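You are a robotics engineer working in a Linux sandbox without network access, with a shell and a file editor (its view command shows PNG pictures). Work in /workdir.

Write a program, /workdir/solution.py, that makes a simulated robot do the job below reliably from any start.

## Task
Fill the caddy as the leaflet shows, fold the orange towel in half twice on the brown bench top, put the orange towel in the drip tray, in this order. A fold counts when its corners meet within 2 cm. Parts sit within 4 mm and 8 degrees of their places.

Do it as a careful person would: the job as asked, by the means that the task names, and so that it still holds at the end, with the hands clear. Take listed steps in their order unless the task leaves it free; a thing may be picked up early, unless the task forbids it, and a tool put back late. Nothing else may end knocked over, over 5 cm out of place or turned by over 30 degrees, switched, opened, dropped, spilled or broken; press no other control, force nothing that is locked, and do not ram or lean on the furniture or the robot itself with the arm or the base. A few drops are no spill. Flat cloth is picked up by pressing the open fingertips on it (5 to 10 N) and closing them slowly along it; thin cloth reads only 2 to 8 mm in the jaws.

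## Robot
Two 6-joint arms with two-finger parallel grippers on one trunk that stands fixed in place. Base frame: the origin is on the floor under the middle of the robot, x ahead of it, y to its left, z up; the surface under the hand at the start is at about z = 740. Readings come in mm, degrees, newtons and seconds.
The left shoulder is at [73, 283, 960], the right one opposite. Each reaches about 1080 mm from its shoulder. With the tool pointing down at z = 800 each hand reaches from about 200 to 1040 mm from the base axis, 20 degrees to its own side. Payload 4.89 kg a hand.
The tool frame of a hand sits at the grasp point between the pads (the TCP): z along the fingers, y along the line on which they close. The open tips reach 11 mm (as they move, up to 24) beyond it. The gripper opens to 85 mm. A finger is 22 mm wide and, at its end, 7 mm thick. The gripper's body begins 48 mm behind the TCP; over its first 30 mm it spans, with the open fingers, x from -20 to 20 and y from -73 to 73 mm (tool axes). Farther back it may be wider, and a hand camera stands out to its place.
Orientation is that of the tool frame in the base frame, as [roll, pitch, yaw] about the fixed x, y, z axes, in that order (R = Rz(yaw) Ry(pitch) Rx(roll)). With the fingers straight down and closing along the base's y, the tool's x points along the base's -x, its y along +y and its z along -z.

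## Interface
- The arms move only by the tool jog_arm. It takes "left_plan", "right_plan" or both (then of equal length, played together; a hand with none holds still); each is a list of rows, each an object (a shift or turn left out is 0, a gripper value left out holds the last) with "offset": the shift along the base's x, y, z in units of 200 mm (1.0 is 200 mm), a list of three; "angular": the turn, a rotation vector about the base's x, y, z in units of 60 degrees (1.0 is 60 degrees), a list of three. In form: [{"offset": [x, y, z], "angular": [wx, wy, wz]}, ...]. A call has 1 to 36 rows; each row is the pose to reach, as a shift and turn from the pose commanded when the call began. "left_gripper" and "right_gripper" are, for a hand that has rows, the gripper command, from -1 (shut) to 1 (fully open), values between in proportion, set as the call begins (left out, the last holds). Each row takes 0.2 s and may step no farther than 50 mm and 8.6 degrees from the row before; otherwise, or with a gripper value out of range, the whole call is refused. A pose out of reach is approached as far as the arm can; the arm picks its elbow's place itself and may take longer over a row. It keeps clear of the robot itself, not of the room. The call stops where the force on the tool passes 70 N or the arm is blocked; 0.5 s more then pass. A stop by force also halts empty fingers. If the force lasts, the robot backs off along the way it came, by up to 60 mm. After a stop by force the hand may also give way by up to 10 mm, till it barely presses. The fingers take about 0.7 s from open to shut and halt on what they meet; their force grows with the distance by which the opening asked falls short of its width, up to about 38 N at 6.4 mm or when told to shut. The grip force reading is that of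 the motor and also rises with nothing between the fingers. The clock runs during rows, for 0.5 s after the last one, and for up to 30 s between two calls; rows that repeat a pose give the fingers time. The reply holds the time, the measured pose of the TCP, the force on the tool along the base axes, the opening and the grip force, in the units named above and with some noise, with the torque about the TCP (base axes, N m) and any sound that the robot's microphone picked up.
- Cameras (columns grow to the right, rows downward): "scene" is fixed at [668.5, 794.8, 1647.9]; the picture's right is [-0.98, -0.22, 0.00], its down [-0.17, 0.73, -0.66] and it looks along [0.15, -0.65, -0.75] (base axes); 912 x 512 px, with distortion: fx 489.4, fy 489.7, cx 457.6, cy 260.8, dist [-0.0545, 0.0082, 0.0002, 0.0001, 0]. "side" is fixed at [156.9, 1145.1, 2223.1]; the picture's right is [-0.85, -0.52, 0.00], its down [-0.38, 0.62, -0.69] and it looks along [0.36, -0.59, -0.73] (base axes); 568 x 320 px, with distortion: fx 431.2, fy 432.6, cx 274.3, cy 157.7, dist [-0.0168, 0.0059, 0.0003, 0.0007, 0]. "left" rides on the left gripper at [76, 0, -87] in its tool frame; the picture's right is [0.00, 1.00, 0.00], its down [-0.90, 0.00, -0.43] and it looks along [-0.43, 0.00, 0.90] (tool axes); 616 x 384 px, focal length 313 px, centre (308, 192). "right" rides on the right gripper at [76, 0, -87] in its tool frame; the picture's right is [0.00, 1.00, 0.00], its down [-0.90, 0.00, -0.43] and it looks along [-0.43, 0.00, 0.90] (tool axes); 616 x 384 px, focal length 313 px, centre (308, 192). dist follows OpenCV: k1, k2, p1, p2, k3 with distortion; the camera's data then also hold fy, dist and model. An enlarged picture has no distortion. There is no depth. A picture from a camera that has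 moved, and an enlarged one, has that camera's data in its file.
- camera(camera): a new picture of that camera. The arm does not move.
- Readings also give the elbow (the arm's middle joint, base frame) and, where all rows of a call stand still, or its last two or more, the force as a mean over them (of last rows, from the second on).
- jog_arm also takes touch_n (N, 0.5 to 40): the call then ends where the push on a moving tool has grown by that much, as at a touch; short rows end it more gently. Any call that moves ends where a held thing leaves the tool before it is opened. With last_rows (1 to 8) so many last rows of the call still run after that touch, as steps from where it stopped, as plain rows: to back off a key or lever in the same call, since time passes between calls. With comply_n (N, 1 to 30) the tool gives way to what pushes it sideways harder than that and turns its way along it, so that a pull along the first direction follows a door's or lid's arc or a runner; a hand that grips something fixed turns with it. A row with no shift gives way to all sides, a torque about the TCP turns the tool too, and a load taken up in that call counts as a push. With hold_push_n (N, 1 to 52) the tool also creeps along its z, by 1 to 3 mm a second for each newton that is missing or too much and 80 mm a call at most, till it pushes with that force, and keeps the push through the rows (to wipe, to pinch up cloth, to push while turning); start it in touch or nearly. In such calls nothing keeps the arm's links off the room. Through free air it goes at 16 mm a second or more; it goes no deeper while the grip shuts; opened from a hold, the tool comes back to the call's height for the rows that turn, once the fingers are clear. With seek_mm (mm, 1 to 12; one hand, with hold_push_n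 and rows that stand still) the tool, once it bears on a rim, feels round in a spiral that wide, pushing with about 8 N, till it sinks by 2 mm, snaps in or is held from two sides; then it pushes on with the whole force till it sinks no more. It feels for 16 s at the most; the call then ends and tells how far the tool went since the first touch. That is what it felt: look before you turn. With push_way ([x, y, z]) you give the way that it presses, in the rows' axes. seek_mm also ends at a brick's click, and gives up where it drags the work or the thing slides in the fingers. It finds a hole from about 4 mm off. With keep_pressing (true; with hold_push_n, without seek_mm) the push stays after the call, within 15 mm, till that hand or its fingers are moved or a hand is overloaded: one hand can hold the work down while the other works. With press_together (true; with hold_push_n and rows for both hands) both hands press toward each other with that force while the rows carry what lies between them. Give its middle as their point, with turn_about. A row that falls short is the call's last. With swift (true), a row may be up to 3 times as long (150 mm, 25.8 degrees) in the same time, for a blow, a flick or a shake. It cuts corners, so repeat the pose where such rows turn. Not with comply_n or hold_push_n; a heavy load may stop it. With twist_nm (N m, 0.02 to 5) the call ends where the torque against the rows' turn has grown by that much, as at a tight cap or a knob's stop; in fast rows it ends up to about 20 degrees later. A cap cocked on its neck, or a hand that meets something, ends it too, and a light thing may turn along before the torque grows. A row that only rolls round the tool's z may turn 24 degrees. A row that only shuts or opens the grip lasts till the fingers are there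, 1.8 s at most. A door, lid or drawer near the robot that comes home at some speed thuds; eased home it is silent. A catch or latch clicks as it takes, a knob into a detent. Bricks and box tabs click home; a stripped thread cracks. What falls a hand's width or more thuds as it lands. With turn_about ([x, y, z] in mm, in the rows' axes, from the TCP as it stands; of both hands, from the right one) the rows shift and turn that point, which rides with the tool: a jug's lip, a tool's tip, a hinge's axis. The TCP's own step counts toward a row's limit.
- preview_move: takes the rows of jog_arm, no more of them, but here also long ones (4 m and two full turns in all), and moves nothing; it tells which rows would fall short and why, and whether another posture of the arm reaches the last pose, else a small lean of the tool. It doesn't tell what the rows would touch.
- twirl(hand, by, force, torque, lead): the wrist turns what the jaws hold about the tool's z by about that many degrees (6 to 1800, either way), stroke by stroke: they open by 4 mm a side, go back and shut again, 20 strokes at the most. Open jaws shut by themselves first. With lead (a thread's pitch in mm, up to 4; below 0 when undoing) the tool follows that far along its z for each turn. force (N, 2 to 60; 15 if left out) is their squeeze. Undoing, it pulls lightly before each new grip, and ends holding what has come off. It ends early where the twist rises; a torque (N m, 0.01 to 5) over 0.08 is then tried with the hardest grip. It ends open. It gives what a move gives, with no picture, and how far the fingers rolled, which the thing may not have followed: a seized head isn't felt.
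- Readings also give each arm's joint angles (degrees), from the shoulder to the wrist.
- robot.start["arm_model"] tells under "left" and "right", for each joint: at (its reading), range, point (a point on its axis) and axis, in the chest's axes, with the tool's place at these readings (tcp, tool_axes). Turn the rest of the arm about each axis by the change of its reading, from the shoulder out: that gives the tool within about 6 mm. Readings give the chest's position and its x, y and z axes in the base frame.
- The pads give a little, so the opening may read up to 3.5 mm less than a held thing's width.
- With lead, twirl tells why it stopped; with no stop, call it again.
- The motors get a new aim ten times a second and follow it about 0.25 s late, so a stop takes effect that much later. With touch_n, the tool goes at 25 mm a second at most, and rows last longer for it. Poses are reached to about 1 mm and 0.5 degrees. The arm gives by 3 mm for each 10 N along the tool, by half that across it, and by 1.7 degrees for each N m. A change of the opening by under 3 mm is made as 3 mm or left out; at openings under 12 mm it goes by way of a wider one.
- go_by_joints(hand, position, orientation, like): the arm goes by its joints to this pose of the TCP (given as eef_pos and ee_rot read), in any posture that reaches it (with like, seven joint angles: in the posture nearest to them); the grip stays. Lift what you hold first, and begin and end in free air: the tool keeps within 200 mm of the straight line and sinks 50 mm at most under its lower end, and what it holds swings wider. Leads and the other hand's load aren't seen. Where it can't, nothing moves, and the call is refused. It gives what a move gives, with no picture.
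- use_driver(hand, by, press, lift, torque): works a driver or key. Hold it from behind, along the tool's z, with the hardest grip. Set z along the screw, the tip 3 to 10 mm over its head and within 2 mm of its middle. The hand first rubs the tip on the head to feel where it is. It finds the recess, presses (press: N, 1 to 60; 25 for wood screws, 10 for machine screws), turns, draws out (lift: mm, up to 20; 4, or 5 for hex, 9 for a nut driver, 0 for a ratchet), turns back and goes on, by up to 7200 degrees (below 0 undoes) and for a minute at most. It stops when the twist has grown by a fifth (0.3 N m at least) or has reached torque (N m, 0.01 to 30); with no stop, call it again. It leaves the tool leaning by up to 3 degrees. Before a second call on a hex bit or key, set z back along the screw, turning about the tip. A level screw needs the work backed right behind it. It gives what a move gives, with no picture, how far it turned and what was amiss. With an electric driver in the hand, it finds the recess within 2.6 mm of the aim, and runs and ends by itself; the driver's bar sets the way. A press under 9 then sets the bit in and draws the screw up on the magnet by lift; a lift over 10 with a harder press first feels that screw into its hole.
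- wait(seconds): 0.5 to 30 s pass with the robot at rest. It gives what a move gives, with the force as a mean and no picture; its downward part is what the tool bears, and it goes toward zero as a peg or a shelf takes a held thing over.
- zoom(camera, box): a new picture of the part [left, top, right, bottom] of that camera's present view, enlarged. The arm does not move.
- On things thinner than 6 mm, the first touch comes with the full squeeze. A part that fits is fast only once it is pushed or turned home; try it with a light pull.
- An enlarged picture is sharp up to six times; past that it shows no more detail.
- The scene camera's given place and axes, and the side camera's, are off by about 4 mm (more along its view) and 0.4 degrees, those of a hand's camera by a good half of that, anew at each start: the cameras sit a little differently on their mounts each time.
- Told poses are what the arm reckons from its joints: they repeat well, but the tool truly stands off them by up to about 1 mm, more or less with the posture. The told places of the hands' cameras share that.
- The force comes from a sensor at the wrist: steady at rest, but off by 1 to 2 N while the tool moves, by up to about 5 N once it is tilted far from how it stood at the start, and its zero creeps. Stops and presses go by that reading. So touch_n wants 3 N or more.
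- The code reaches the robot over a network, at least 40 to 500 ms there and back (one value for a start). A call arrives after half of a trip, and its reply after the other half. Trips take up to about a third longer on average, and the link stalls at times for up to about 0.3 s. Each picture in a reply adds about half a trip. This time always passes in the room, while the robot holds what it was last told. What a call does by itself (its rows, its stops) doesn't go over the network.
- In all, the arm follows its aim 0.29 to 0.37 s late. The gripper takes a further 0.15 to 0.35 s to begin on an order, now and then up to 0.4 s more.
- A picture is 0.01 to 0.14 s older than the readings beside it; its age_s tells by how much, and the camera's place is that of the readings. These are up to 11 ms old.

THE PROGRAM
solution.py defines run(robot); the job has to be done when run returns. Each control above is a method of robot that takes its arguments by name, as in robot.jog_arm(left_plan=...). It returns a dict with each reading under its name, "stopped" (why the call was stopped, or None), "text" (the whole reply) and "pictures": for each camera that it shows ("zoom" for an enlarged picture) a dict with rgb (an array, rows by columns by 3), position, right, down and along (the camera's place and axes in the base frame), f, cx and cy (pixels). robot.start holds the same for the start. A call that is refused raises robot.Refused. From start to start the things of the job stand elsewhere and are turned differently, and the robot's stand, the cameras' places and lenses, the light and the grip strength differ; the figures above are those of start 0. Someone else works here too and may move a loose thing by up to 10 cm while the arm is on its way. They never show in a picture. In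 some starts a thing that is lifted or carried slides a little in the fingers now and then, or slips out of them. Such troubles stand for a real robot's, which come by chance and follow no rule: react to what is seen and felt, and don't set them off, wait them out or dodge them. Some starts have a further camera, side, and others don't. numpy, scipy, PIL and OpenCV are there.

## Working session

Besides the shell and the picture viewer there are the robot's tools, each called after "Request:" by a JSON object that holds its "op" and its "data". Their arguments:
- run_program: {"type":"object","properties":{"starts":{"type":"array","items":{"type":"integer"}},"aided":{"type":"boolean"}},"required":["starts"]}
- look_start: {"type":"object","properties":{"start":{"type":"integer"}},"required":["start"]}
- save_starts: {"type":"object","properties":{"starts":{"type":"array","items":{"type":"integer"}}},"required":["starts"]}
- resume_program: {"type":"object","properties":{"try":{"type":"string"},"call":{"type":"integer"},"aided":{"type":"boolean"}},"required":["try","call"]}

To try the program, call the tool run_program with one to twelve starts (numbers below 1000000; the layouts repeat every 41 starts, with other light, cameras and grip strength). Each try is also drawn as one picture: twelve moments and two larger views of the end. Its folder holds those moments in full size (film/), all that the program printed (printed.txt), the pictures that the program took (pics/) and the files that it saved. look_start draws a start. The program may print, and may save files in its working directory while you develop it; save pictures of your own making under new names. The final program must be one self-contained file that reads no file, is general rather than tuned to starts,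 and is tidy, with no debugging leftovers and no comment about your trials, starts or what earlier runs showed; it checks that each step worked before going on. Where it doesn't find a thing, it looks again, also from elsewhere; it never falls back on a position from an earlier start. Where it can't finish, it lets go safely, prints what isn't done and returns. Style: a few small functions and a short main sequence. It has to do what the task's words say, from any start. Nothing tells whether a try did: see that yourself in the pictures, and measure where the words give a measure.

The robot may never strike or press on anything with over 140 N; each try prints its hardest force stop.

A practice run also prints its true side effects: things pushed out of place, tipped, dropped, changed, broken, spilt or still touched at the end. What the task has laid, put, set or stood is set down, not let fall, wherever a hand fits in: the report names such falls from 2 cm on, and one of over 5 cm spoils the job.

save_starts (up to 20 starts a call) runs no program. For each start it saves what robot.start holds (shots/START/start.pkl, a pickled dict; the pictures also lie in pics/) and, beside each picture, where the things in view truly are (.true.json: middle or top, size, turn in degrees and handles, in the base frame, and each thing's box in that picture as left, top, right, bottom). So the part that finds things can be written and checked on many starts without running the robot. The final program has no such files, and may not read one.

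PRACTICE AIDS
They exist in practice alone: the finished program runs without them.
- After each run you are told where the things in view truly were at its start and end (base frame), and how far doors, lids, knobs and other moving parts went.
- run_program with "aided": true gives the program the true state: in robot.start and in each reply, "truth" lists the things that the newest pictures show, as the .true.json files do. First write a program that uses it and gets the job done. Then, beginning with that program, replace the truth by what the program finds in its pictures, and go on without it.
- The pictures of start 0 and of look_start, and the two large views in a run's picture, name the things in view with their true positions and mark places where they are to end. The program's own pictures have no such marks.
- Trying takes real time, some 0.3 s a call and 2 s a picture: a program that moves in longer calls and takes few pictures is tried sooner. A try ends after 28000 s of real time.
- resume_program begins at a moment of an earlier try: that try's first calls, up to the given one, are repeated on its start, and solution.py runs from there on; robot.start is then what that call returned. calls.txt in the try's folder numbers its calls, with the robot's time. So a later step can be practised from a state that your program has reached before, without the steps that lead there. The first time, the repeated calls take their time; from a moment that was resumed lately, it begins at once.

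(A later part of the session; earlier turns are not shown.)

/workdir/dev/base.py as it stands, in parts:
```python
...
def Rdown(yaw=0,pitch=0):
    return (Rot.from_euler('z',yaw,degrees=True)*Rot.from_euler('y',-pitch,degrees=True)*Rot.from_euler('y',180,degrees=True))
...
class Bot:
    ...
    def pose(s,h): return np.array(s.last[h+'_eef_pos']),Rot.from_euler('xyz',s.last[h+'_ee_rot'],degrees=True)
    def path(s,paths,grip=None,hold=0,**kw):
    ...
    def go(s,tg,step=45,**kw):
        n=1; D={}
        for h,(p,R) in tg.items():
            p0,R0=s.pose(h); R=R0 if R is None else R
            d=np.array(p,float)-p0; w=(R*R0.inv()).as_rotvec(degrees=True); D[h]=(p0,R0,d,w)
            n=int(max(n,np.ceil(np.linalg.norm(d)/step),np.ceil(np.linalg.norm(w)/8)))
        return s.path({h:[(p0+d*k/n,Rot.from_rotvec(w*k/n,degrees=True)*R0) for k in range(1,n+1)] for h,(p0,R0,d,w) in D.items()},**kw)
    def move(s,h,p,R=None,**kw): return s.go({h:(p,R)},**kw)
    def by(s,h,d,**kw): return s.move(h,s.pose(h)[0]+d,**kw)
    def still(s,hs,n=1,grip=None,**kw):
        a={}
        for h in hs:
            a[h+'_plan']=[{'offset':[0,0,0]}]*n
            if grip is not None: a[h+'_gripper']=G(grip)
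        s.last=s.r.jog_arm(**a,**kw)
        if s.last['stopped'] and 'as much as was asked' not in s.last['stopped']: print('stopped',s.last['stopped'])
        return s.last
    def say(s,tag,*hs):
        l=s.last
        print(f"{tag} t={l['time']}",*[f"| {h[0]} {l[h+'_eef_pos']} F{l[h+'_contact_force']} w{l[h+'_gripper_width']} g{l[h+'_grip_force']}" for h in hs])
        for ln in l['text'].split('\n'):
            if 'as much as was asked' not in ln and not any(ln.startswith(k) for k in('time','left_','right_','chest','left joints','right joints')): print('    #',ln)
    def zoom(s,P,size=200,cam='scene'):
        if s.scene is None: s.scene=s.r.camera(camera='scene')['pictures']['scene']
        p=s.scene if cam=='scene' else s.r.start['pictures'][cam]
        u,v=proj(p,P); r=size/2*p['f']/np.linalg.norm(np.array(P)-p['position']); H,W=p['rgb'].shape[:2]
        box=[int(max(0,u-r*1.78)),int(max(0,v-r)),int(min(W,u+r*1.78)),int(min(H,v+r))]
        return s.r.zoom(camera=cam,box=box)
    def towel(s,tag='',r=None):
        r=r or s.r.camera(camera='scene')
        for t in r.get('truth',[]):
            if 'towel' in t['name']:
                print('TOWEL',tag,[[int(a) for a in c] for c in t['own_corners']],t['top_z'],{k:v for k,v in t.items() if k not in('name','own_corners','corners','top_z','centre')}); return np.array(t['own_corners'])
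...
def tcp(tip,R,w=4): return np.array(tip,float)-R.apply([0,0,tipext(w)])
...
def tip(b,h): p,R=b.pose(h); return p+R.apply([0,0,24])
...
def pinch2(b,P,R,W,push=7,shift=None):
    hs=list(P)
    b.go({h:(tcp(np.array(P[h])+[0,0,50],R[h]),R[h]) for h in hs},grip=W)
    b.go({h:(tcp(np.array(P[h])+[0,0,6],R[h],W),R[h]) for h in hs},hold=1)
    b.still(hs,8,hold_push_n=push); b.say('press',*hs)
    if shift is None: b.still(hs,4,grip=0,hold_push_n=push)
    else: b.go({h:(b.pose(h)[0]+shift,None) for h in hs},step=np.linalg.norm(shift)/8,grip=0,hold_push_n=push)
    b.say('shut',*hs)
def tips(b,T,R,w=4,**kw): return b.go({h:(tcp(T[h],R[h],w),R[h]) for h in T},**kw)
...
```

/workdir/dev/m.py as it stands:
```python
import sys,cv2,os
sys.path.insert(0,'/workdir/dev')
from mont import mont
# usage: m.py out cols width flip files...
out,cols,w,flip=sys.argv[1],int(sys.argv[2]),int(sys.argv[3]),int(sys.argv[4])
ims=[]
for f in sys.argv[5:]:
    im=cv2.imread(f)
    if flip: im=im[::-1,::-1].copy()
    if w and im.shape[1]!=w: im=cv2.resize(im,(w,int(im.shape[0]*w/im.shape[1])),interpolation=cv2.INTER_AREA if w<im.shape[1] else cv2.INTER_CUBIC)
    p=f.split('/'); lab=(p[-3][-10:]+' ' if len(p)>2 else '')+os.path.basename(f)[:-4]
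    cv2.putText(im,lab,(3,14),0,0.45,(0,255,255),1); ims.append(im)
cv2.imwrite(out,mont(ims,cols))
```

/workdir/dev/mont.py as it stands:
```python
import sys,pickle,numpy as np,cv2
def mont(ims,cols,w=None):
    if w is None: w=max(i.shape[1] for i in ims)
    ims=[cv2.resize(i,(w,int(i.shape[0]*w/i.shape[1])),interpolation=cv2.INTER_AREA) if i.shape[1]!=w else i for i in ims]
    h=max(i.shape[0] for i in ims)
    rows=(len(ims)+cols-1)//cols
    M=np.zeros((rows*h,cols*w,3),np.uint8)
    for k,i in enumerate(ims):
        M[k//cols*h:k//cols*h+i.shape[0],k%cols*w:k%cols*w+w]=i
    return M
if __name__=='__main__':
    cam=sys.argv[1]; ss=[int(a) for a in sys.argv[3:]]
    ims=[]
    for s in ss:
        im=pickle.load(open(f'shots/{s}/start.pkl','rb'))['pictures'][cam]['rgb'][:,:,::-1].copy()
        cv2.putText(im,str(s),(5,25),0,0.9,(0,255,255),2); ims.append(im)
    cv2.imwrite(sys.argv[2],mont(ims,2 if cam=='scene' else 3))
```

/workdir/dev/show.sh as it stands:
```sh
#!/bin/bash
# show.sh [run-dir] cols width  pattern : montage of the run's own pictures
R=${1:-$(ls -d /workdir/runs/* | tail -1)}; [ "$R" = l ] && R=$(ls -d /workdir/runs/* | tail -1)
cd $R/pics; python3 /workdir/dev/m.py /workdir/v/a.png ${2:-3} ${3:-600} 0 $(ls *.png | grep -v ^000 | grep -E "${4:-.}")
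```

Request:
{"op": "run_program", "data": {"starts": [12], "aided": true}}

```text
start 12: the program ran to its end; ended at 61 s after 41 calls; force stops 0; side effects: none; picture: runs/010_start12/film.png
truly, at the start (base frame, mm): mains filter middle [935.0, 248.0, 767.0], turned -50.0 degrees; grease tub middle [850.0, 507.0, 759.0], turned -89.0 degrees; blanking cap middle [845.0, 281.0, 750.0], turned -83.0 degrees; door catch middle [937.0, 321.0, 754.0], turned -82.0 degrees; sealed bearing middle [843.0, 349.0, 747.0], turned -67.0 degrees; thermostat middle [1050.0, 487.0, 755.0], turned -91.0 degrees; tape reel middle [989.0, 395.0, 748.0], turned -101.0 degrees; motor brush middle [840.0, 449.0, 754.0], turned -99.0 degrees; orange towel middle [805.0, -15.0, 744.0], its own corners [[671.0, -225.0, 743.0], [944.0, -225.0, 743.0], [953.0, 192.0, 743.0], [657.0, 194.0, 744.0]], 99% lying open; brown bench top top [960.0, 0.0, 740.0], turned -90.0 degrees; drip top [898.0, -391.0, 744.0], turned -77.0 degrees; spares caddy middle [710.0, 370.0, 748.0], turned -90.0 degrees; drip tray middle [898.0, -391.0, 752.0], turned -77.0 degrees
truly, at the end (base frame, mm): mains filter middle [935.0, 248.0, 767.0], turned -50.0 degrees; grease tub middle [850.0, 507.0, 759.0], turned -89.0 degrees; blanking cap middle [845.0, 281.0, 750.0], turned -83.0 degrees; door catch middle [937.0, 321.0, 754.0], turned -82.0 degrees; sealed bearing middle [843.0, 349.0, 747.0], turned -67.0 degrees; thermostat middle [1050.0, 487.0, 755.0], turned -91.0 degrees; tape reel middle [989.0, 395.0, 748.0], turned -101.0 degrees; motor brush middle [840.0, 449.0, 754.0], turned -99.0 degrees; orange towel middle [717.0, -31.0, 755.0], its own corners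 [[762.0, 75.0, 743.0], [768.0, 39.0, 743.0], [795.0, 69.0, 743.0], [778.0, 79.0, 743.0]], 26% lying open; brown bench top top [960.0, 0.0, 740.0], turned -90.0 degrees; drip top [898.0, -391.0, 744.0], turned -77.0 degrees; spares caddy middle [710.0, 370.0, 748.0], turned -90.0 degrees; drip tray middle [898.0, -391.0, 752.0], turned -77.0 degrees
225, 743], [953, 192, 743], [657, 194, 744]] 769.0 {'lies_open': 0.99}
press t=7.4 | l [682.2, 169.8, 768.4] F[0.8, -0.8, 3.6] w9.1 g0.1 | r [695.8, -199.7, 768.5] F[-0.6, -0.3, 3.0] w9.6 g0.0
TOWEL flat [[638, -224, 743], [937, -226, 743], [941, 192, 743], [643, 194, 744]] 746.0 {'lies_open': 1.0}
press t=15.9 | r [787.5, -209.1, 765.4] F[-1.5, -0.1, 6.5] w42.4 g0.9 | l [792.2, 177.3, 765.5] F[-1.5, 0.4, 6.4] w42.9 g0.5
shut t=22.3 | r [787.9, -208.8, 767.4] F[0.7, 1.3, 7.5] w6.4 g3.7 | l [792.8, 176.9, 767.5] F[0.7, -1.4, 7.2] w4.5 g21.6
TOWEL shut [[657, -223, 743], [919, -225, 743], [922, 193, 743], [665, 195, 744]] 759.0 {'lies_open': 0.93}
up t=24.8 | l [791.7, 177.3, 914.0] F[0.2, -0.2, -0.5] w4.5 g20.8 | r [787.5, -209.0, 914.6] F[-0.5, 0.2, -0.4] w6.1 g3.8
TOWEL up [[780, -225, 760], [792, -223, 759], [791, 194, 760], [778, 192, 760]] 907.0 {'lies_open': 0.11}
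lay t=27.3 | l [714.6, 177.1, 843.6] F[0.0, -0.7, -1.6] w4.5 g20.9 | r [709.9, -209.1, 843.5] F[0.9, 0.8, 1.0] w6.1 g3.4
TOWEL 0.5 [[766, -222, 743], [776, -221, 743], [793, 193, 743], [774, 190, 743]] 837.0 {'lies_open': 0.34}
lay t=29.8 | l [641.3, 177.6, 770.4] F[-0.3, -0.8, -1.8] w4.5 g20.8 | r [636.9, -209.1, 770.6] F[2.3, 0.4, 2.7] w6.4 g3.7
TOWEL 1 [[744, -223, 743], [784, -222, 743], [787, 193, 748], [782, 192, 743]] 765.0 {'lies_open': 0.5}
TOWEL open [[744, -223, 743], [784, -222, 743], [787, 193, 748], [782, 192, 743]] 770.0 {'lies_open': 0.49}
TOWEL fold1 [[744, -223, 743], [784, -222, 743], [787, 193, 748], [782, 192, 743]] 769.0 {'lies_open': 0.5}
press t=41.8 | r [704.7, -15.0, 767.2] F[0.1, 0.7, 6.6] w50.9 g1.0
shut t=44.7 | r [705.2, -15.2, 770.3] F[1.4, 0.1, 7.2] w8.8 g19.5
TOWEL shut [[740, -208, 743], [780, -209, 743], [786, 180, 748], [780, 178, 743]] 784.0 {'lies_open': 0.46}
up t=48.0 | r [704.6, -15.4, 982.1] F[-0.4, 0.0, -1.2] w8.3 g19.1
TOWEL up [[760, -21, 757], [770, -50, 764], [795, -4, 774], [774, -11, 757]] 975.0 {'lies_open': 0.09}
TOWEL up [[763, 97, 760], [773, 75, 767], [797, 104, 778], [777, 98, 761]] 977.0 {'lies_open': 0.08}
lay t=53.1 | r [705.3, -12.6, 883.4] F[-0.3, 0.0, 0.0] w8.0 g18.3
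TOWEL 0.5 [[762, 75, 743], [768, 40, 743], [797, 67, 743], [777, 80, 743]] 878.0 {'lies_open': 0.17}
lay t=55.6 | r [705.3, -116.3, 778.5] F[-0.8, -0.8, 1.4] w7.7 g17.7
TOWEL 1 [[762, 75, 743], [768, 39, 743], [795, 68, 743], [778, 79, 743]] 783.0 {'lies_open': 0.24}
TOWEL fold2 [[762, 75, 743], [768, 39, 743], [795, 69, 743], [778, 79, 743]] 778.0 {'lies_open': 0.26}
```

```bash
cd /workdir; dev/show.sh l 4 460 'zoom|right|left'
```

```text
(no output)
```

View /workdir/v/a.png

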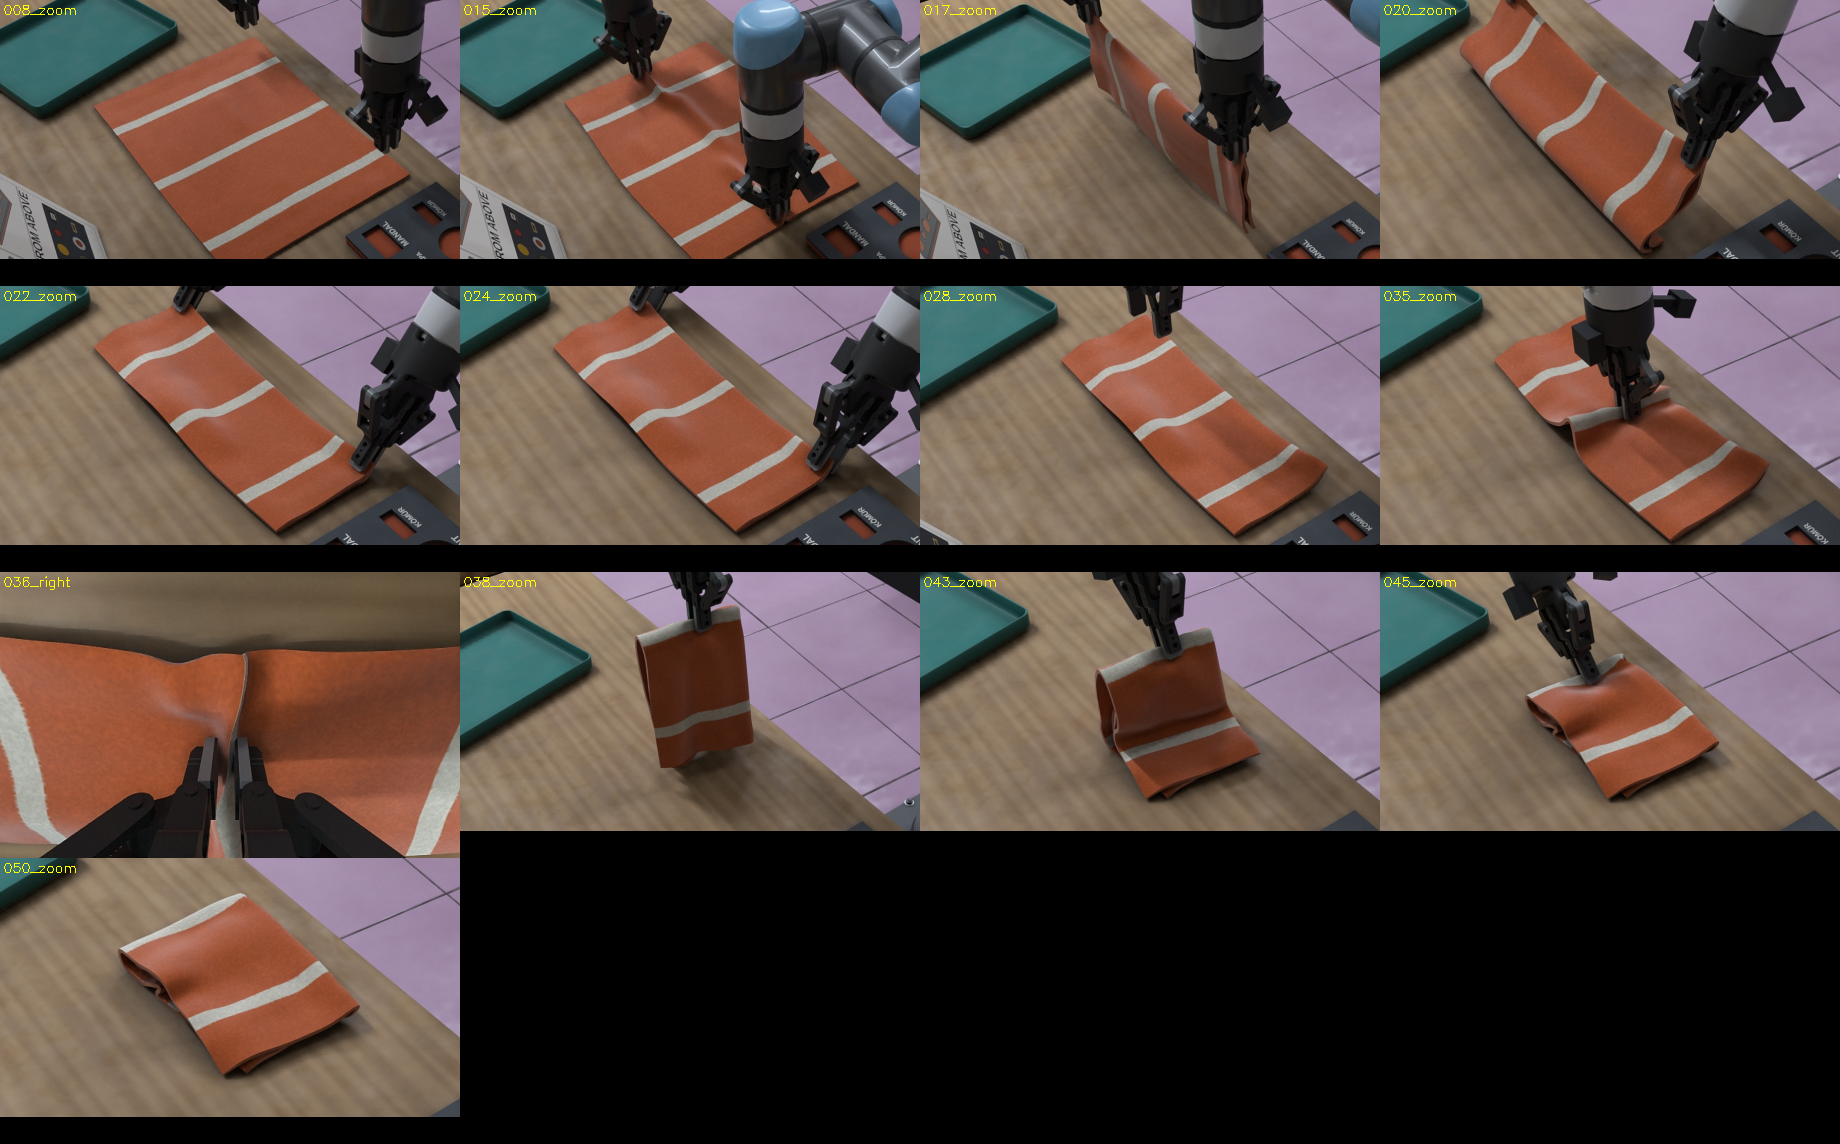

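```bash
cd /workdir; cat >> dev/base.py <<'E'
def lay(b,hs,R,u,L,lean,zend=12,show=None,zt=740,run=100,dip=25,extra=15,step=20):
    """tips start L+8 over the top"""
    S={h:tip(b,h) for h in hs}; ax=np.cross(u,[0,0,1.]); u=np.array(u,float)
    key=[(0,L+8),(run,L-dip),(run+(L-dip)*.6+extra,(L-dip)*.5+zend*.5),(run+L-dip+extra,zend)]
    for (d0,z0),(d1,z1) in zip(key,key[1:]):
        n=int(np.ceil(np.hypot(d1-d0,z1-z0)/step))
        def pt(h,f):
            Rr=Rot.from_rotvec(-ax*lean,degrees=True)*R[h]
            p=S[h]+u*(d0+(d1-d0)*f); p[2]=zt+z0+(z1-z0)*f
            return tcp(p,Rr),Rr
        b.path({h:[pt(h,f) for f in np.linspace(0,1,n+1)[1:]] for h in hs}); #b.say('lay',*hs)
        if show: show(d1)
def leaned(R,u,lean): return {h:Rot.from_rotvec(-np.cross(u,[0,0,1.])*lean,degrees=True)*R[h] for h in R}
E
cat dev/base.py > solution.py; cat >> solution.py <<'E'
def run(robot):
    b=Bot(robot); W=42
    C=b.towel('start')
    R={'left':Rdown(-90),'right':Rdown(90)}
    b.go({'left':([750,200,900],R['left']),'right':([750,-200,900],R['right'])},grip=10)
    P={'right':C[0]+[25,25,0],'left':C[3]+[25,-25,0]}
    tips(b,{h:P[h]+[0,0,6] for h in H},R,10,hold=1)
    b.still(H,8,hold_push_n=4)
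    b.go({'left':(b.pose('left')[0]+[-15,0,0],None),'right':(b.pose('right')[0]+[-35,0,0],None)},step=5,hold_push_n=4)
    b.go({h:(b.pose(h)[0]+[0,0,50],None) for h in H})
    C=b.towel('flat')
    pinch2(b,{'right':(C[0]+C[1])/2+[0,16,0],'left':(C[2]+C[3])/2+[0,-16,0]},R,W)
    S={h:tip(b,h) for h in H}; u=[-1,0,0]; lean=30
    tips(b,{h:S[h]+[0,0,150] for h in H},R,step=20,grip=0); b.say('up',*H); C=b.towel('up')
    tips(b,{h:S[h]+[110,0,150] for h in H},leaned(R,u,lean),step=20,hold=3);C=b.towel('up',b.zoom([880,100,800],250))
    lay(b,H,R,u,135,lean,show=lambda f:b.towel(f,b.zoom([780,100,780],250)))
    b.still(H,3,grip=20)
    b.go({h:(b.pose(h)[0]+[-30,0,50],None) for h in H},step=15)
    b.go({'left':([600,450,950],Rdown()),'right':([730,-50,900],Rdown())},grip=50)
    C=b.towel('fold1',b.zoom([760,-15,760],330))
    h='right'; W=50; R={h:Rdown()}; u=[0,-1,0]
    pinch2(b,{h:C.mean(0)+[-62,0,4]},R,W); C=b.towel('shut')
    S=tip(b,h)
    tips(b,{h:S+[0,0,215]},R,step=20,grip=0); b.say('up',h); C=b.towel('up',b.zoom([735,0,850],300))
    tips(b,{h:S+[0,150,210]},leaned(R,u,lean),step=20,hold=3); C=b.towel('up',b.zoom([735,130,850],300))
    lay(b,[h],R,u,195,lean,zend=20,show=lambda f:b.towel(f,b.zoom([735,0,800],300)))
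    b.still([h],3,grip=30)
    b.by(h,[0,-40,60],step=15)
    b.move(h,[620,-200,950],Rdown(),grip=85)
    C=b.towel('fold2',b.zoom([735,-50,760],200))
E
```

```text
(no output)
```

Request:
{"op": "run_program", "data": {"starts": [12], "aided": true}}

```text
start 12: the program ran to its end; ended at 64 s after 44 calls; force stops 0; side effects: none; picture: runs/011_start12/film.png
truly, at the start (base frame, mm): mains filter middle [935.0, 248.0, 767.0], turned -50.0 degrees; grease tub middle [850.0, 507.0, 759.0], turned -89.0 degrees; blanking cap middle [845.0, 281.0, 750.0], turned -83.0 degrees; door catch middle [937.0, 321.0, 754.0], turned -82.0 degrees; sealed bearing middle [843.0, 349.0, 747.0], turned -67.0 degrees; thermostat middle [1050.0, 487.0, 755.0], turned -91.0 degrees; tape reel middle [989.0, 395.0, 748.0], turned -101.0 degrees; motor brush middle [840.0, 449.0, 754.0], turned -99.0 degrees; orange towel middle [805.0, -15.0, 744.0], its own corners [[671.0, -225.0, 743.0], [944.0, -225.0, 743.0], [953.0, 192.0, 743.0], [657.0, 194.0, 744.0]], 99% lying open; brown bench top top [960.0, 0.0, 740.0], turned -90.0 degrees; drip top [898.0, -391.0, 744.0], turned -77.0 degrees; spares caddy middle [710.0, 370.0, 748.0], turned -90.0 degrees; drip tray middle [898.0, -391.0, 752.0], turned -77.0 degrees
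truly, at the end (base frame, mm): mains filter middle [935.0, 248.0, 767.0], turned -50.0 degrees; grease tub middle [850.0, 507.0, 759.0], turned -89.0 degrees; blanking cap middle [845.0, 281.0, 750.0], turned -83.0 degrees; door catch middle [937.0, 321.0, 754.0], turned -82.0 degrees; sealed bearing middle [843.0, 349.0, 747.0], turned -67.0 degrees; thermostat middle [1050.0, 487.0, 755.0], turned -91.0 degrees; tape reel middle [989.0, 395.0, 748.0], turned -101.0 degrees; motor brush middle [840.0, 449.0, 754.0], turned -99.0 degrees; orange towel middle [747.0, -62.0, 752.0], its own corners [[810.0, 42.0, 743.0], [811.0, 23.0, 743.0], [830.0, 32.0, 750.0], [810.0, 47.0, 752.0]], 28% lying open; brown bench top top [960.0, 0.0, 740.0], turned -90.0 degrees; drip top [898.0, -391.0, 744.0], turned -77.0 degrees; spares caddy middle [710.0, 370.0, 748.0], turned -90.0 degrees; drip tray middle [898.0, -391.0, 752.0], turned -77.0 degrees
TOWEL start [[671, -225, 743], [944, -225, 743], [953, 192, 743], [657, 194, 744]] 769.0 {'lies_open': 0.99}
TOWEL flat [[638, -224, 743], [937, -226, 743], [942, 192, 743], [643, 193, 744]] 746.0 {'lies_open': 1.0}
press t=16.0 | r [787.0, -209.0, 765.3] F[-1.5, -0.4, 7.7] w42.4 g0.9 | l [792.7, 176.1, 765.6] F[-1.4, 0.4, 7.2] w42.9 g0.8
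shut t=19.1 | r [787.9, -208.9, 767.3] F[0.7, 2.6, 7.7] w4.8 g20.8 | l [793.1, 176.2, 767.5] F[2.2, 0.4, 6.9] w4.5 g20.4
up t=21.5 | l [791.8, 175.8, 914.1] F[0.5, -0.3, -0.6] w4.5 g20.8 | r [787.4, -209.1, 914.2] F[0.1, 0.5, -0.8] w4.5 g20.9
TOWEL up [[781, -226, 761], [794, -222, 759], [793, 194, 760], [777, 191, 760]] 907.0 {'lies_open': 0.11}
TOWEL up [[890, -224, 762], [899, -222, 762], [904, 196, 768], [896, 192, 761]] 908.0 {'lies_open': 0.11}
TOWEL 100 [[854, -225, 743], [863, -223, 746], [868, 193, 745], [860, 191, 743]] 864.0 {'lies_open': 0.28}
TOWEL 181.0 [[822, -226, 743], [830, -224, 748], [832, 192, 748], [826, 190, 743]] 816.0 {'lies_open': 0.45}
TOWEL 225 [[800, -226, 743], [805, -224, 748], [809, 193, 748], [804, 191, 743]] 767.0 {'lies_open': 0.5}
TOWEL fold1 [[800, -226, 743], [805, -224, 748], [809, 193, 748], [804, 191, 743]] 757.0 {'lies_open': 0.51}
press t=41.7 | r [742.9, -16.5, 767.1] F[-1.1, -0.4, 6.4] w51.2 g0.7
shut t=45.7 | r [743.4, -16.0, 771.0] F[0.1, 1.2, 7.4] w10.4 g19.8
TOWEL shut [[798, -210, 743], [803, -208, 748], [810, 178, 748], [805, 176, 743]] 775.0 {'lies_open': 0.46}
up t=48.8 | r [742.4, -16.5, 982.9] F[-0.3, 0.1, -1.2] w9.6 g18.3
TOWEL up [[802, -26, 760], [803, -33, 770], [824, -11, 776], [806, -20, 760]] 978.0 {'lies_open': 0.09}
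TOWEL up [[804, 136, 756], [804, 128, 763], [825, 144, 777], [805, 144, 757]] 973.0 {'lies_open': 0.08}
TOWEL 100 [[813, 99, 743], [811, 79, 743], [832, 86, 750], [813, 105, 748]] 926.0 {'lies_open': 0.12}
TOWEL 217.0 [[812, 68, 743], [813, 48, 743], [832, 57, 750], [812, 73, 752]] 851.0 {'lies_open': 0.22}
TOWEL 285 [[810, 42, 743], [811, 23, 743], [830, 32, 750], [810, 47, 752]] 781.0 {'lies_open': 0.26}
TOWEL fold2 [[810, 42, 743], [811, 23, 743], [830, 32, 750], [810, 47, 752]] 776.0 {'lies_open': 0.28}
```

```bash
cd /workdir; dev/show.sh l 4 460 'zoom|right|left'
```

```text
(no output)
```

View /workdir/v/a.png

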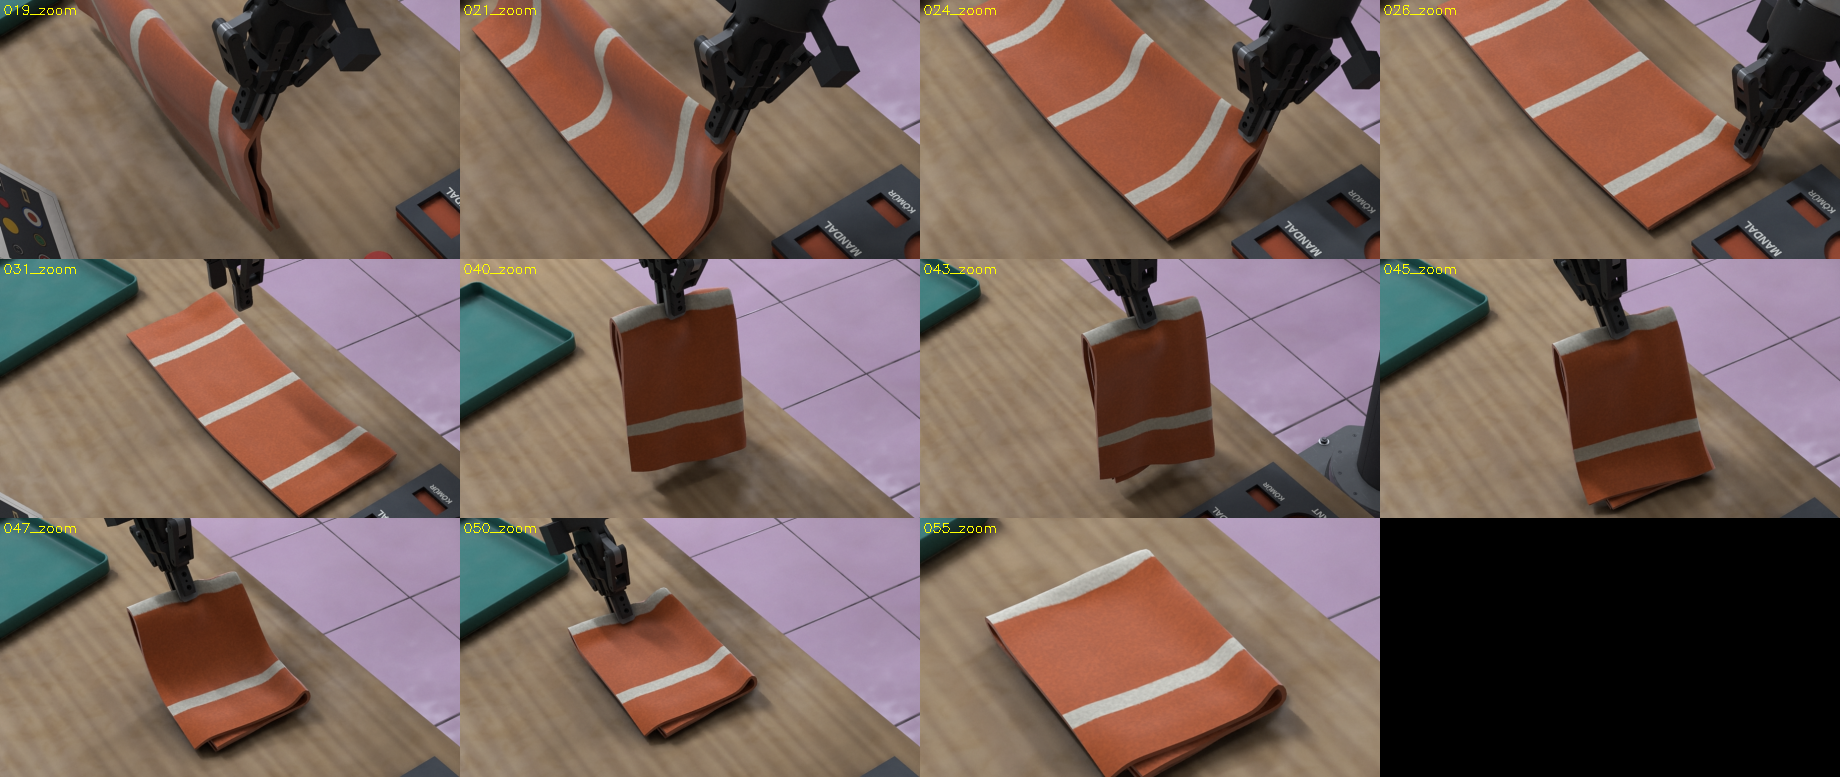

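```bash
cd /workdir; sed -n 24,30p runs/011_start12/calls.txt; cat >> dev/base.py <<'E'
def spread(C): return round(max(np.linalg.norm((a-c)[:2]) for a in C for c in C),1)
E
cat > dev/e2.py <<'E'
def run(robot):
    b=Bot(robot); lean=30
    C=b.towel('fold1')
    h='right'; R={h:Rdown()}; u=[0,-1,0]
    pinch2(b,{h:C.mean(0)+[-DX,0,4]},R,W); C=b.towel('shut')
    S=tip(b,h)
    tips(b,{h:S+[0,0,225]},R,step=20,grip=0); b.say('up',h); C=b.towel('up',b.zoom([735,0,850],300))
    tips(b,{h:S+[0,150,220]},leaned(R,u,lean),step=20,hold=3)
    lay(b,[h],R,u,205,lean,zend=20,run=110,dip=35); b.towel('laid',b.zoom([735,-50,760],200))
    b.still([h],3,grip=30)
    b.by(h,[0,-40,60],step=15)
    b.move(h,[620,-200,950],Rdown(),grip=85)
    C=b.towel('fold2',b.zoom([735,-50,760],200)); print(spread(C))
E
(cat dev/base.py; echo "DX=22;W=50"; cat dev/e2.py) > solution.py
```

```text
24 36.5 s jog_arm
25 36.6 s zoom
26 37.9 s jog_arm
27 39.3 s jog_arm
28 41.7 s jog_arm
29 45.7 s jog_arm
30 45.8 s camera
```

Request:
{"op": "resume_program", "data": {"try": "011_start12", "call": 24, "aided": true}}

```text
start 12: the program ran to its end; ended at 64 s after 18 calls; force stops 0; side effects: none; picture: runs/012_start12/film.png
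truly, at the start (base frame, mm): mains filter middle [935.0, 248.0, 767.0], turned -50.0 degrees; grease tub middle [850.0, 507.0, 759.0], turned -89.0 degrees; blanking cap middle [845.0, 281.0, 750.0], turned -83.0 degrees; door catch middle [937.0, 321.0, 754.0], turned -82.0 degrees; sealed bearing middle [843.0, 349.0, 747.0], turned -67.0 degrees; thermostat middle [1050.0, 487.0, 755.0], turned -91.0 degrees; tape reel middle [989.0, 395.0, 748.0], turned -101.0 degrees; motor brush middle [840.0, 449.0, 754.0], turned -99.0 degrees; orange towel middle [805.0, -15.0, 744.0], its own corners [[671.0, -225.0, 743.0], [944.0, -225.0, 743.0], [953.0, 192.0, 743.0], [657.0, 194.0, 744.0]], 99% lying open; brown bench top top [960.0, 0.0, 740.0], turned -90.0 degrees; drip top [898.0, -391.0, 744.0], turned -77.0 degrees; spares caddy middle [710.0, 370.0, 748.0], turned -90.0 degrees; drip tray middle [898.0, -391.0, 752.0], turned -77.0 degrees
truly, at the end (base frame, mm): mains filter middle [935.0, 248.0, 767.0], turned -50.0 degrees; grease tub middle [850.0, 507.0, 759.0], turned -89.0 degrees; blanking cap middle [845.0, 281.0, 750.0], turned -83.0 degrees; door catch middle [937.0, 321.0, 754.0], turned -82.0 degrees; sealed bearing middle [843.0, 349.0, 747.0], turned -67.0 degrees; thermostat middle [1050.0, 487.0, 755.0], turned -91.0 degrees; tape reel middle [989.0, 395.0, 748.0], turned -101.0 degrees; motor brush middle [840.0, 449.0, 754.0], turned -99.0 degrees; orange towel middle [767.0, -39.0, 757.0], its own corners [[780.0, 106.0, 743.0], [810.0, 11.0, 743.0], [876.0, 1.0, 743.0], [773.0, 113.0, 748.0]], 29% lying open; brown bench top top [960.0, 0.0, 740.0], turned -90.0 degrees; drip top [898.0, -391.0, 744.0], turned -77.0 degrees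; spares caddy middle [710.0, 370.0, 748.0], turned -90.0 degrees; drip tray middle [898.0, -391.0, 752.0], turned -77.0 degrees
TOWEL fold1 [[800, -226, 743], [805, -224, 748], [809, 193, 748], [804, 191, 743]] 757.0 {'lies_open': 0.51}
press t=42.5 | r [782.7, -17.0, 767.2] F[-0.5, 0.0, 6.3] w50.4 g0.1
shut t=45.5 | r [783.3, -16.4, 770.7] F[0.0, 1.2, 7.3] w7.2 g18.7
TOWEL shut [[812, -206, 743], [818, -202, 748], [821, 175, 748], [816, 173, 743]] 766.0 {'lies_open': 0.48}
up t=48.8 | r [782.2, -17.3, 991.8] F[-0.1, 0.0, -1.2] w6.4 g17.4
TOWEL up [[858, -27, 779], [843, -31, 793], [863, -13, 798], [860, -19, 784]] 987.0 {'lies_open': 0.11}
TOWEL laid [[780, 106, 743], [810, 10, 743], [875, 0, 743], [773, 113, 748]] 783.0 {'lies_open': 0.28}
TOWEL fold2 [[780, 106, 743], [810, 11, 743], [876, 1, 743], [773, 113, 748]] 783.0 {'lies_open': 0.29}
152.2
```

```bash
cd /workdir; dev/show.sh l 3 460 'zoom|right|left'; (cat dev/base.py; echo "DX=40;W=70"; cat dev/e2.py) > solution.py
```

```text
(no output)
```

View /workdir/v/a.png

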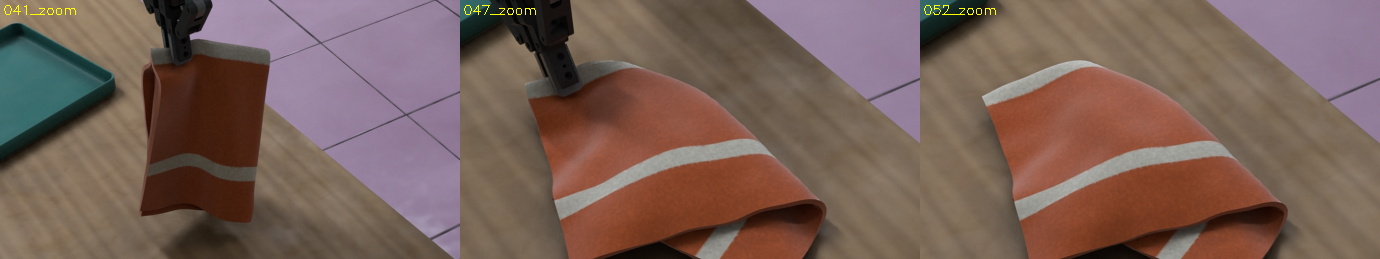

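Request:
{"op": "resume_program", "data": {"try": "011_start12", "call": 24, "aided": true}}

```text
start 12: the program ran to its end; ended at 64 s after 18 calls; force stops 0; side effects: none; picture: runs/013_start12/film.png
truly, at the start (base frame, mm): mains filter middle [935.0, 248.0, 767.0], turned -50.0 degrees; grease tub middle [850.0, 507.0, 759.0], turned -89.0 degrees; blanking cap middle [845.0, 281.0, 750.0], turned -83.0 degrees; door catch middle [937.0, 321.0, 754.0], turned -82.0 degrees; sealed bearing middle [843.0, 349.0, 747.0], turned -67.0 degrees; thermostat middle [1050.0, 487.0, 755.0], turned -91.0 degrees; tape reel middle [989.0, 395.0, 748.0], turned -101.0 degrees; motor brush middle [840.0, 449.0, 754.0], turned -99.0 degrees; orange towel middle [805.0, -15.0, 744.0], its own corners [[671.0, -225.0, 743.0], [944.0, -225.0, 743.0], [953.0, 192.0, 743.0], [657.0, 194.0, 744.0]], 99% lying open; brown bench top top [960.0, 0.0, 740.0], turned -90.0 degrees; drip top [898.0, -391.0, 744.0], turned -77.0 degrees; spares caddy middle [710.0, 370.0, 748.0], turned -90.0 degrees; drip tray middle [898.0, -391.0, 752.0], turned -77.0 degrees
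truly, at the end (base frame, mm): mains filter middle [935.0, 248.0, 767.0], turned -50.0 degrees; grease tub middle [850.0, 507.0, 759.0], turned -89.0 degrees; blanking cap middle [845.0, 281.0, 750.0], turned -83.0 degrees; door catch middle [937.0, 321.0, 754.0], turned -82.0 degrees; sealed bearing middle [843.0, 349.0, 747.0], turned -67.0 degrees; thermostat middle [1050.0, 487.0, 755.0], turned -91.0 degrees; tape reel middle [989.0, 395.0, 748.0], turned -101.0 degrees; motor brush middle [840.0, 449.0, 754.0], turned -99.0 degrees; orange towel middle [758.0, -83.0, 753.0], its own corners [[838.0, 8.0, 743.0], [826.0, -9.0, 743.0], [851.0, 4.0, 753.0], [841.0, 11.0, 749.0]], 26% lying open; brown bench top top [960.0, 0.0, 740.0], turned -90.0 degrees; drip top [898.0, -391.0, 744.0], turned -77.0 degrees; spares caddy middle [710.0, 370.0, 748.0], turned -90.0 degrees; drip tray middle [898.0, -391.0, 752.0], turned -77.0 degrees
TOWEL fold1 [[800, -226, 743], [805, -224, 748], [809, 193, 748], [804, 191, 743]] 757.0 {'lies_open': 0.51}
press t=42.3 | r [764.9, -16.5, 762.2] F[-1.3, -0.3, 6.7] w71.2 g1.7
shut t=45.9 | r [764.9, -16.4, 770.3] F[-0.4, 0.1, 7.4] w9.6 g20.3
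TOWEL shut [[812, -192, 743], [817, -190, 748], [821, 159, 748], [816, 157, 743]] 785.0 {'lies_open': 0.45}
up t=49.2 | r [764.0, -16.8, 991.6] F[-0.2, -0.3, -1.4] w9.1 g20.4
TOWEL up [[834, -22, 793], [830, -31, 804], [843, -10, 804], [835, -15, 796]] 1004.0 {'lies_open': 0.09}
TOWEL laid [[838, 8, 743], [826, -9, 743], [851, 4, 753], [841, 10, 750]] 786.0 {'lies_open': 0.25}
TOWEL fold2 [[838, 8, 743], [826, -9, 743], [851, 4, 753], [841, 11, 749]] 776.0 {'lies_open': 0.26}
28.2
```

```bash
cd /workdir; cat >> dev/base.py <<'E'
def lay(b,hs,R,u,L,lean,zend=12,show=None,zt=740,run=100,dip=25,extra=15,step=20,lean2=None):
    S={h:tip(b,h) for h in hs}; ax=np.cross(u,[0,0,1.]); u=np.array(u,float); lean2=lean if lean2 is None else lean2
    key=np.array([(0,L+8,lean),(run,L-dip,lean),(run+(L-dip)*.6+extra,(L-dip)*.5+zend*.5,(lean+lean2)/2),(run+L-dip+extra,zend,lean2)])
    for k0,k1 in zip(key,key[1:]):
        n=int(np.ceil(np.linalg.norm((k1-k0)[:2])/step))
        def pt(h,f):
            d,z,l=k0+(k1-k0)*f
            Rr=Rot.from_rotvec(-ax*l,degrees=True)*R[h]
            p=S[h]+u*d; p[2]=zt+z
            return tcp(p,Rr),Rr
        b.path({h:[pt(h,f) for f in np.linspace(0,1,n+1)[1:]] for h in hs})
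        if show: show(k1[0])
E
cat > dev/e2.py <<'E'
def run(robot):
    b=Bot(robot); lean=30
    C=b.towel('fold1')
    h='right'; R={h:Rdown()}; u=[0,-1,0]
    pinch2(b,{h:C.mean(0)+[-DX,DY,4]},R,W); C=b.towel('shut')
    S=tip(b,h); L=219-W/2
    tips(b,{h:S+[0,0,L+20]},R,step=20,grip=0); b.say('up',h); C=b.towel('up',b.zoom([735,0,850],300))
    tips(b,{h:S+[0,190,L+15]},leaned(R,u,lean),step=20,hold=3)
    lay(b,[h],R,u,L,lean,zend=22,run=110,dip=30,lean2=L2); b.towel('laid',b.zoom([735,-20,760],200))
    b.still([h],3,grip=30)
    b.by(h,[0,-50,30],step=15)
    b.move(h,[620,-200,950],Rdown(),grip=85)
    C=b.towel('fold2',b.zoom([735,-20,760],200)); print(spread(C))
E
(cat dev/base.py; echo "DX=78;DY=0;W=70;L2=55"; cat dev/e2.py) > solution.py
```

```text
(no output)
```

Request:
{"op": "resume_program", "data": {"try": "011_start12", "call": 24, "aided": true}}

```text
start 12: the program ran to its end; ended at 65 s after 18 calls; force stops 0; side effects: none; picture: runs/014_start12/film.png
truly, at the start (base frame, mm): mains filter middle [935.0, 248.0, 767.0], turned -50.0 degrees; grease tub middle [850.0, 507.0, 759.0], turned -89.0 degrees; blanking cap middle [845.0, 281.0, 750.0], turned -83.0 degrees; door catch middle [937.0, 321.0, 754.0], turned -82.0 degrees; sealed bearing middle [843.0, 349.0, 747.0], turned -67.0 degrees; thermostat middle [1050.0, 487.0, 755.0], turned -91.0 degrees; tape reel middle [989.0, 395.0, 748.0], turned -101.0 degrees; motor brush middle [840.0, 449.0, 754.0], turned -99.0 degrees; orange towel middle [805.0, -15.0, 744.0], its own corners [[671.0, -225.0, 743.0], [944.0, -225.0, 743.0], [953.0, 192.0, 743.0], [657.0, 194.0, 744.0]], 99% lying open; brown bench top top [960.0, 0.0, 740.0], turned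 -90.0 degrees; drip top [898.0, -391.0, 744.0], turned -77.0 degrees; spares caddy middle [710.0, 370.0, 748.0], turned -90.0 degrees; drip tray middle [898.0, -391.0, 752.0], turned -77.0 degrees
truly, at the end (base frame, mm): mains filter middle [935.0, 248.0, 767.0], turned -50.0 degrees; grease tub middle [850.0, 507.0, 759.0], turned -89.0 degrees; blanking cap middle [845.0, 281.0, 750.0], turned -83.0 degrees; door catch middle [937.0, 321.0, 754.0], turned -82.0 degrees; sealed bearing middle [843.0, 349.0, 747.0], turned -67.0 degrees; thermostat middle [1050.0, 487.0, 755.0], turned -91.0 degrees; tape reel middle [989.0, 395.0, 748.0], turned -101.0 degrees; motor brush middle [840.0, 449.0, 754.0], turned -99.0 degrees; orange towel middle [730.0, -20.0, 753.0], its own corners [[737.0, 114.0, 743.0], [783.0, 69.0, 743.0], [802.0, 78.0, 743.0], [778.0, 92.0, 748.0]], 29% lying open; brown bench top top [960.0, 0.0, 740.0], turned -90.0 degrees; drip top [898.0, -391.0, 744.0], turned -77.0 degrees; spares caddy middle [710.0, 370.0, 748.0], turned -90.0 degrees; drip tray middle [898.0, -391.0, 752.0], turned -77.0 degrees
TOWEL fold1 [[800, -226, 743], [805, -224, 748], [809, 193, 748], [804, 191, 743]] 757.0 {'lies_open': 0.51}
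press t=42.4 | r [727.8, -16.4, 762.2] F[0.9, 0.1, 5.8] w70.7 g0.4
shut t=46.5 | r [727.7, -15.2, 771.1] F[0.9, 2.4, 7.6] w12.5 g20.7
TOWEL shut [[794, -206, 743], [799, -203, 748], [807, 169, 748], [802, 166, 743]] 785.0 {'lies_open': 0.44}
up t=49.6 | r [727.0, -16.6, 971.8] F[-0.2, 0.2, -1.2] w11.5 g19.7
TOWEL up [[746, -57, 743], [776, -43, 760], [805, -14, 774], [790, -15, 760]] 969.0 {'lies_open': 0.09}
TOWEL laid [[737, 114, 743], [783, 68, 743], [802, 77, 743], [778, 92, 748]] 787.0 {'lies_open': 0.28}
TOWEL fold2 [[737, 114, 743], [783, 69, 743], [802, 78, 743], [778, 92, 748]] 786.0 {'lies_open': 0.29}
74.3
```

```bash
cd /workdir; (cat dev/base.py; echo "DX=100;DY=0;W=70;L2=55"; cat dev/e2.py) > solution.py
```

```text
(no output)
```

Request:
{"op": "resume_program", "data": {"try": "011_start12", "call": 24, "aided": true}}

```text
start 12: the program ran to its end; ended at 65 s after 18 calls; force stops 0; side effects: none; picture: runs/015_start12/film.png
truly, at the start (base frame, mm): mains filter middle [935.0, 248.0, 767.0], turned -50.0 degrees; grease tub middle [850.0, 507.0, 759.0], turned -89.0 degrees; blanking cap middle [845.0, 281.0, 750.0], turned -83.0 degrees; door catch middle [937.0, 321.0, 754.0], turned -82.0 degrees; sealed bearing middle [843.0, 349.0, 747.0], turned -67.0 degrees; thermostat middle [1050.0, 487.0, 755.0], turned -91.0 degrees; tape reel middle [989.0, 395.0, 748.0], turned -101.0 degrees; motor brush middle [840.0, 449.0, 754.0], turned -99.0 degrees; orange towel middle [805.0, -15.0, 744.0], its own corners [[671.0, -225.0, 743.0], [944.0, -225.0, 743.0], [953.0, 192.0, 743.0], [657.0, 194.0, 744.0]], 99% lying open; brown bench top top [960.0, 0.0, 740.0], turned -90.0 degrees; drip top [898.0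, -391.0, 744.0], turned -77.0 degrees; spares caddy middle [710.0, 370.0, 748.0], turned -90.0 degrees; drip tray middle [898.0, -391.0, 752.0], turned -77.0 degrees
truly, at the end (base frame, mm): mains filter middle [935.0, 248.0, 767.0], turned -50.0 degrees; grease tub middle [850.0, 507.0, 759.0], turned -89.0 degrees; blanking cap middle [845.0, 281.0, 750.0], turned -83.0 degrees; door catch middle [937.0, 321.0, 754.0], turned -82.0 degrees; sealed bearing middle [843.0, 349.0, 747.0], turned -67.0 degrees; thermostat middle [1050.0, 487.0, 755.0], turned -91.0 degrees; tape reel middle [989.0, 395.0, 748.0], turned -101.0 degrees; motor brush middle [840.0, 449.0, 754.0], turned -99.0 degrees; orange towel middle [733.0, -28.0, 751.0], its own corners [[781.0, 84.0, 743.0], [801.0, 51.0, 743.0], [781.0, 89.0, 754.0], [781.0, 90.0, 748.0]], 27% lying open; brown bench top top [960.0, 0.0, 740.0], turned -90.0 degrees; drip top [898.0, -391.0, 744.0], turned -77.0 degrees; spares caddy middle [710.0, 370.0, 748.0], turned -90.0 degrees; drip tray middle [898.0, -391.0, 752.0], turned -77.0 degrees
TOWEL fold1 [[800, -226, 743], [805, -224, 748], [809, 193, 748], [804, 191, 743]] 757.0 {'lies_open': 0.51}
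press t=42.9 | r [705.3, -15.8, 762.2] F[0.4, 0.0, 5.8] w71.2 g0.9
shut t=46.4 | r [705.6, -15.7, 771.1] F[-0.4, 1.0, 7.2] w9.9 g20.4
TOWEL shut [[785, -205, 743], [791, -204, 748], [797, 172, 748], [792, 169, 743]] 783.0 {'lies_open': 0.45}
up t=49.5 | r [704.5, -16.5, 971.4] F[-0.3, -0.2, -0.9] w9.9 g20.4
TOWEL up [[781, -26, 755], [792, -29, 764], [793, -1, 762], [784, -8, 754]] 978.0 {'lies_open': 0.08}
TOWEL laid [[781, 84, 743], [801, 51, 743], [781, 89, 754], [781, 90, 748]] 782.0 {'lies_open': 0.26}
TOWEL fold2 [[781, 84, 743], [801, 51, 743], [781, 89, 754], [781, 90, 748]] 773.0 {'lies_open': 0.27}
43.8
```

```bash
cd /workdir; python3 dev/m.py v/a.png 3 520 0 $(ls runs/014*/pics/*zoom.png runs/015*/pics/*zoom.png)
```

```text
(no output)
```

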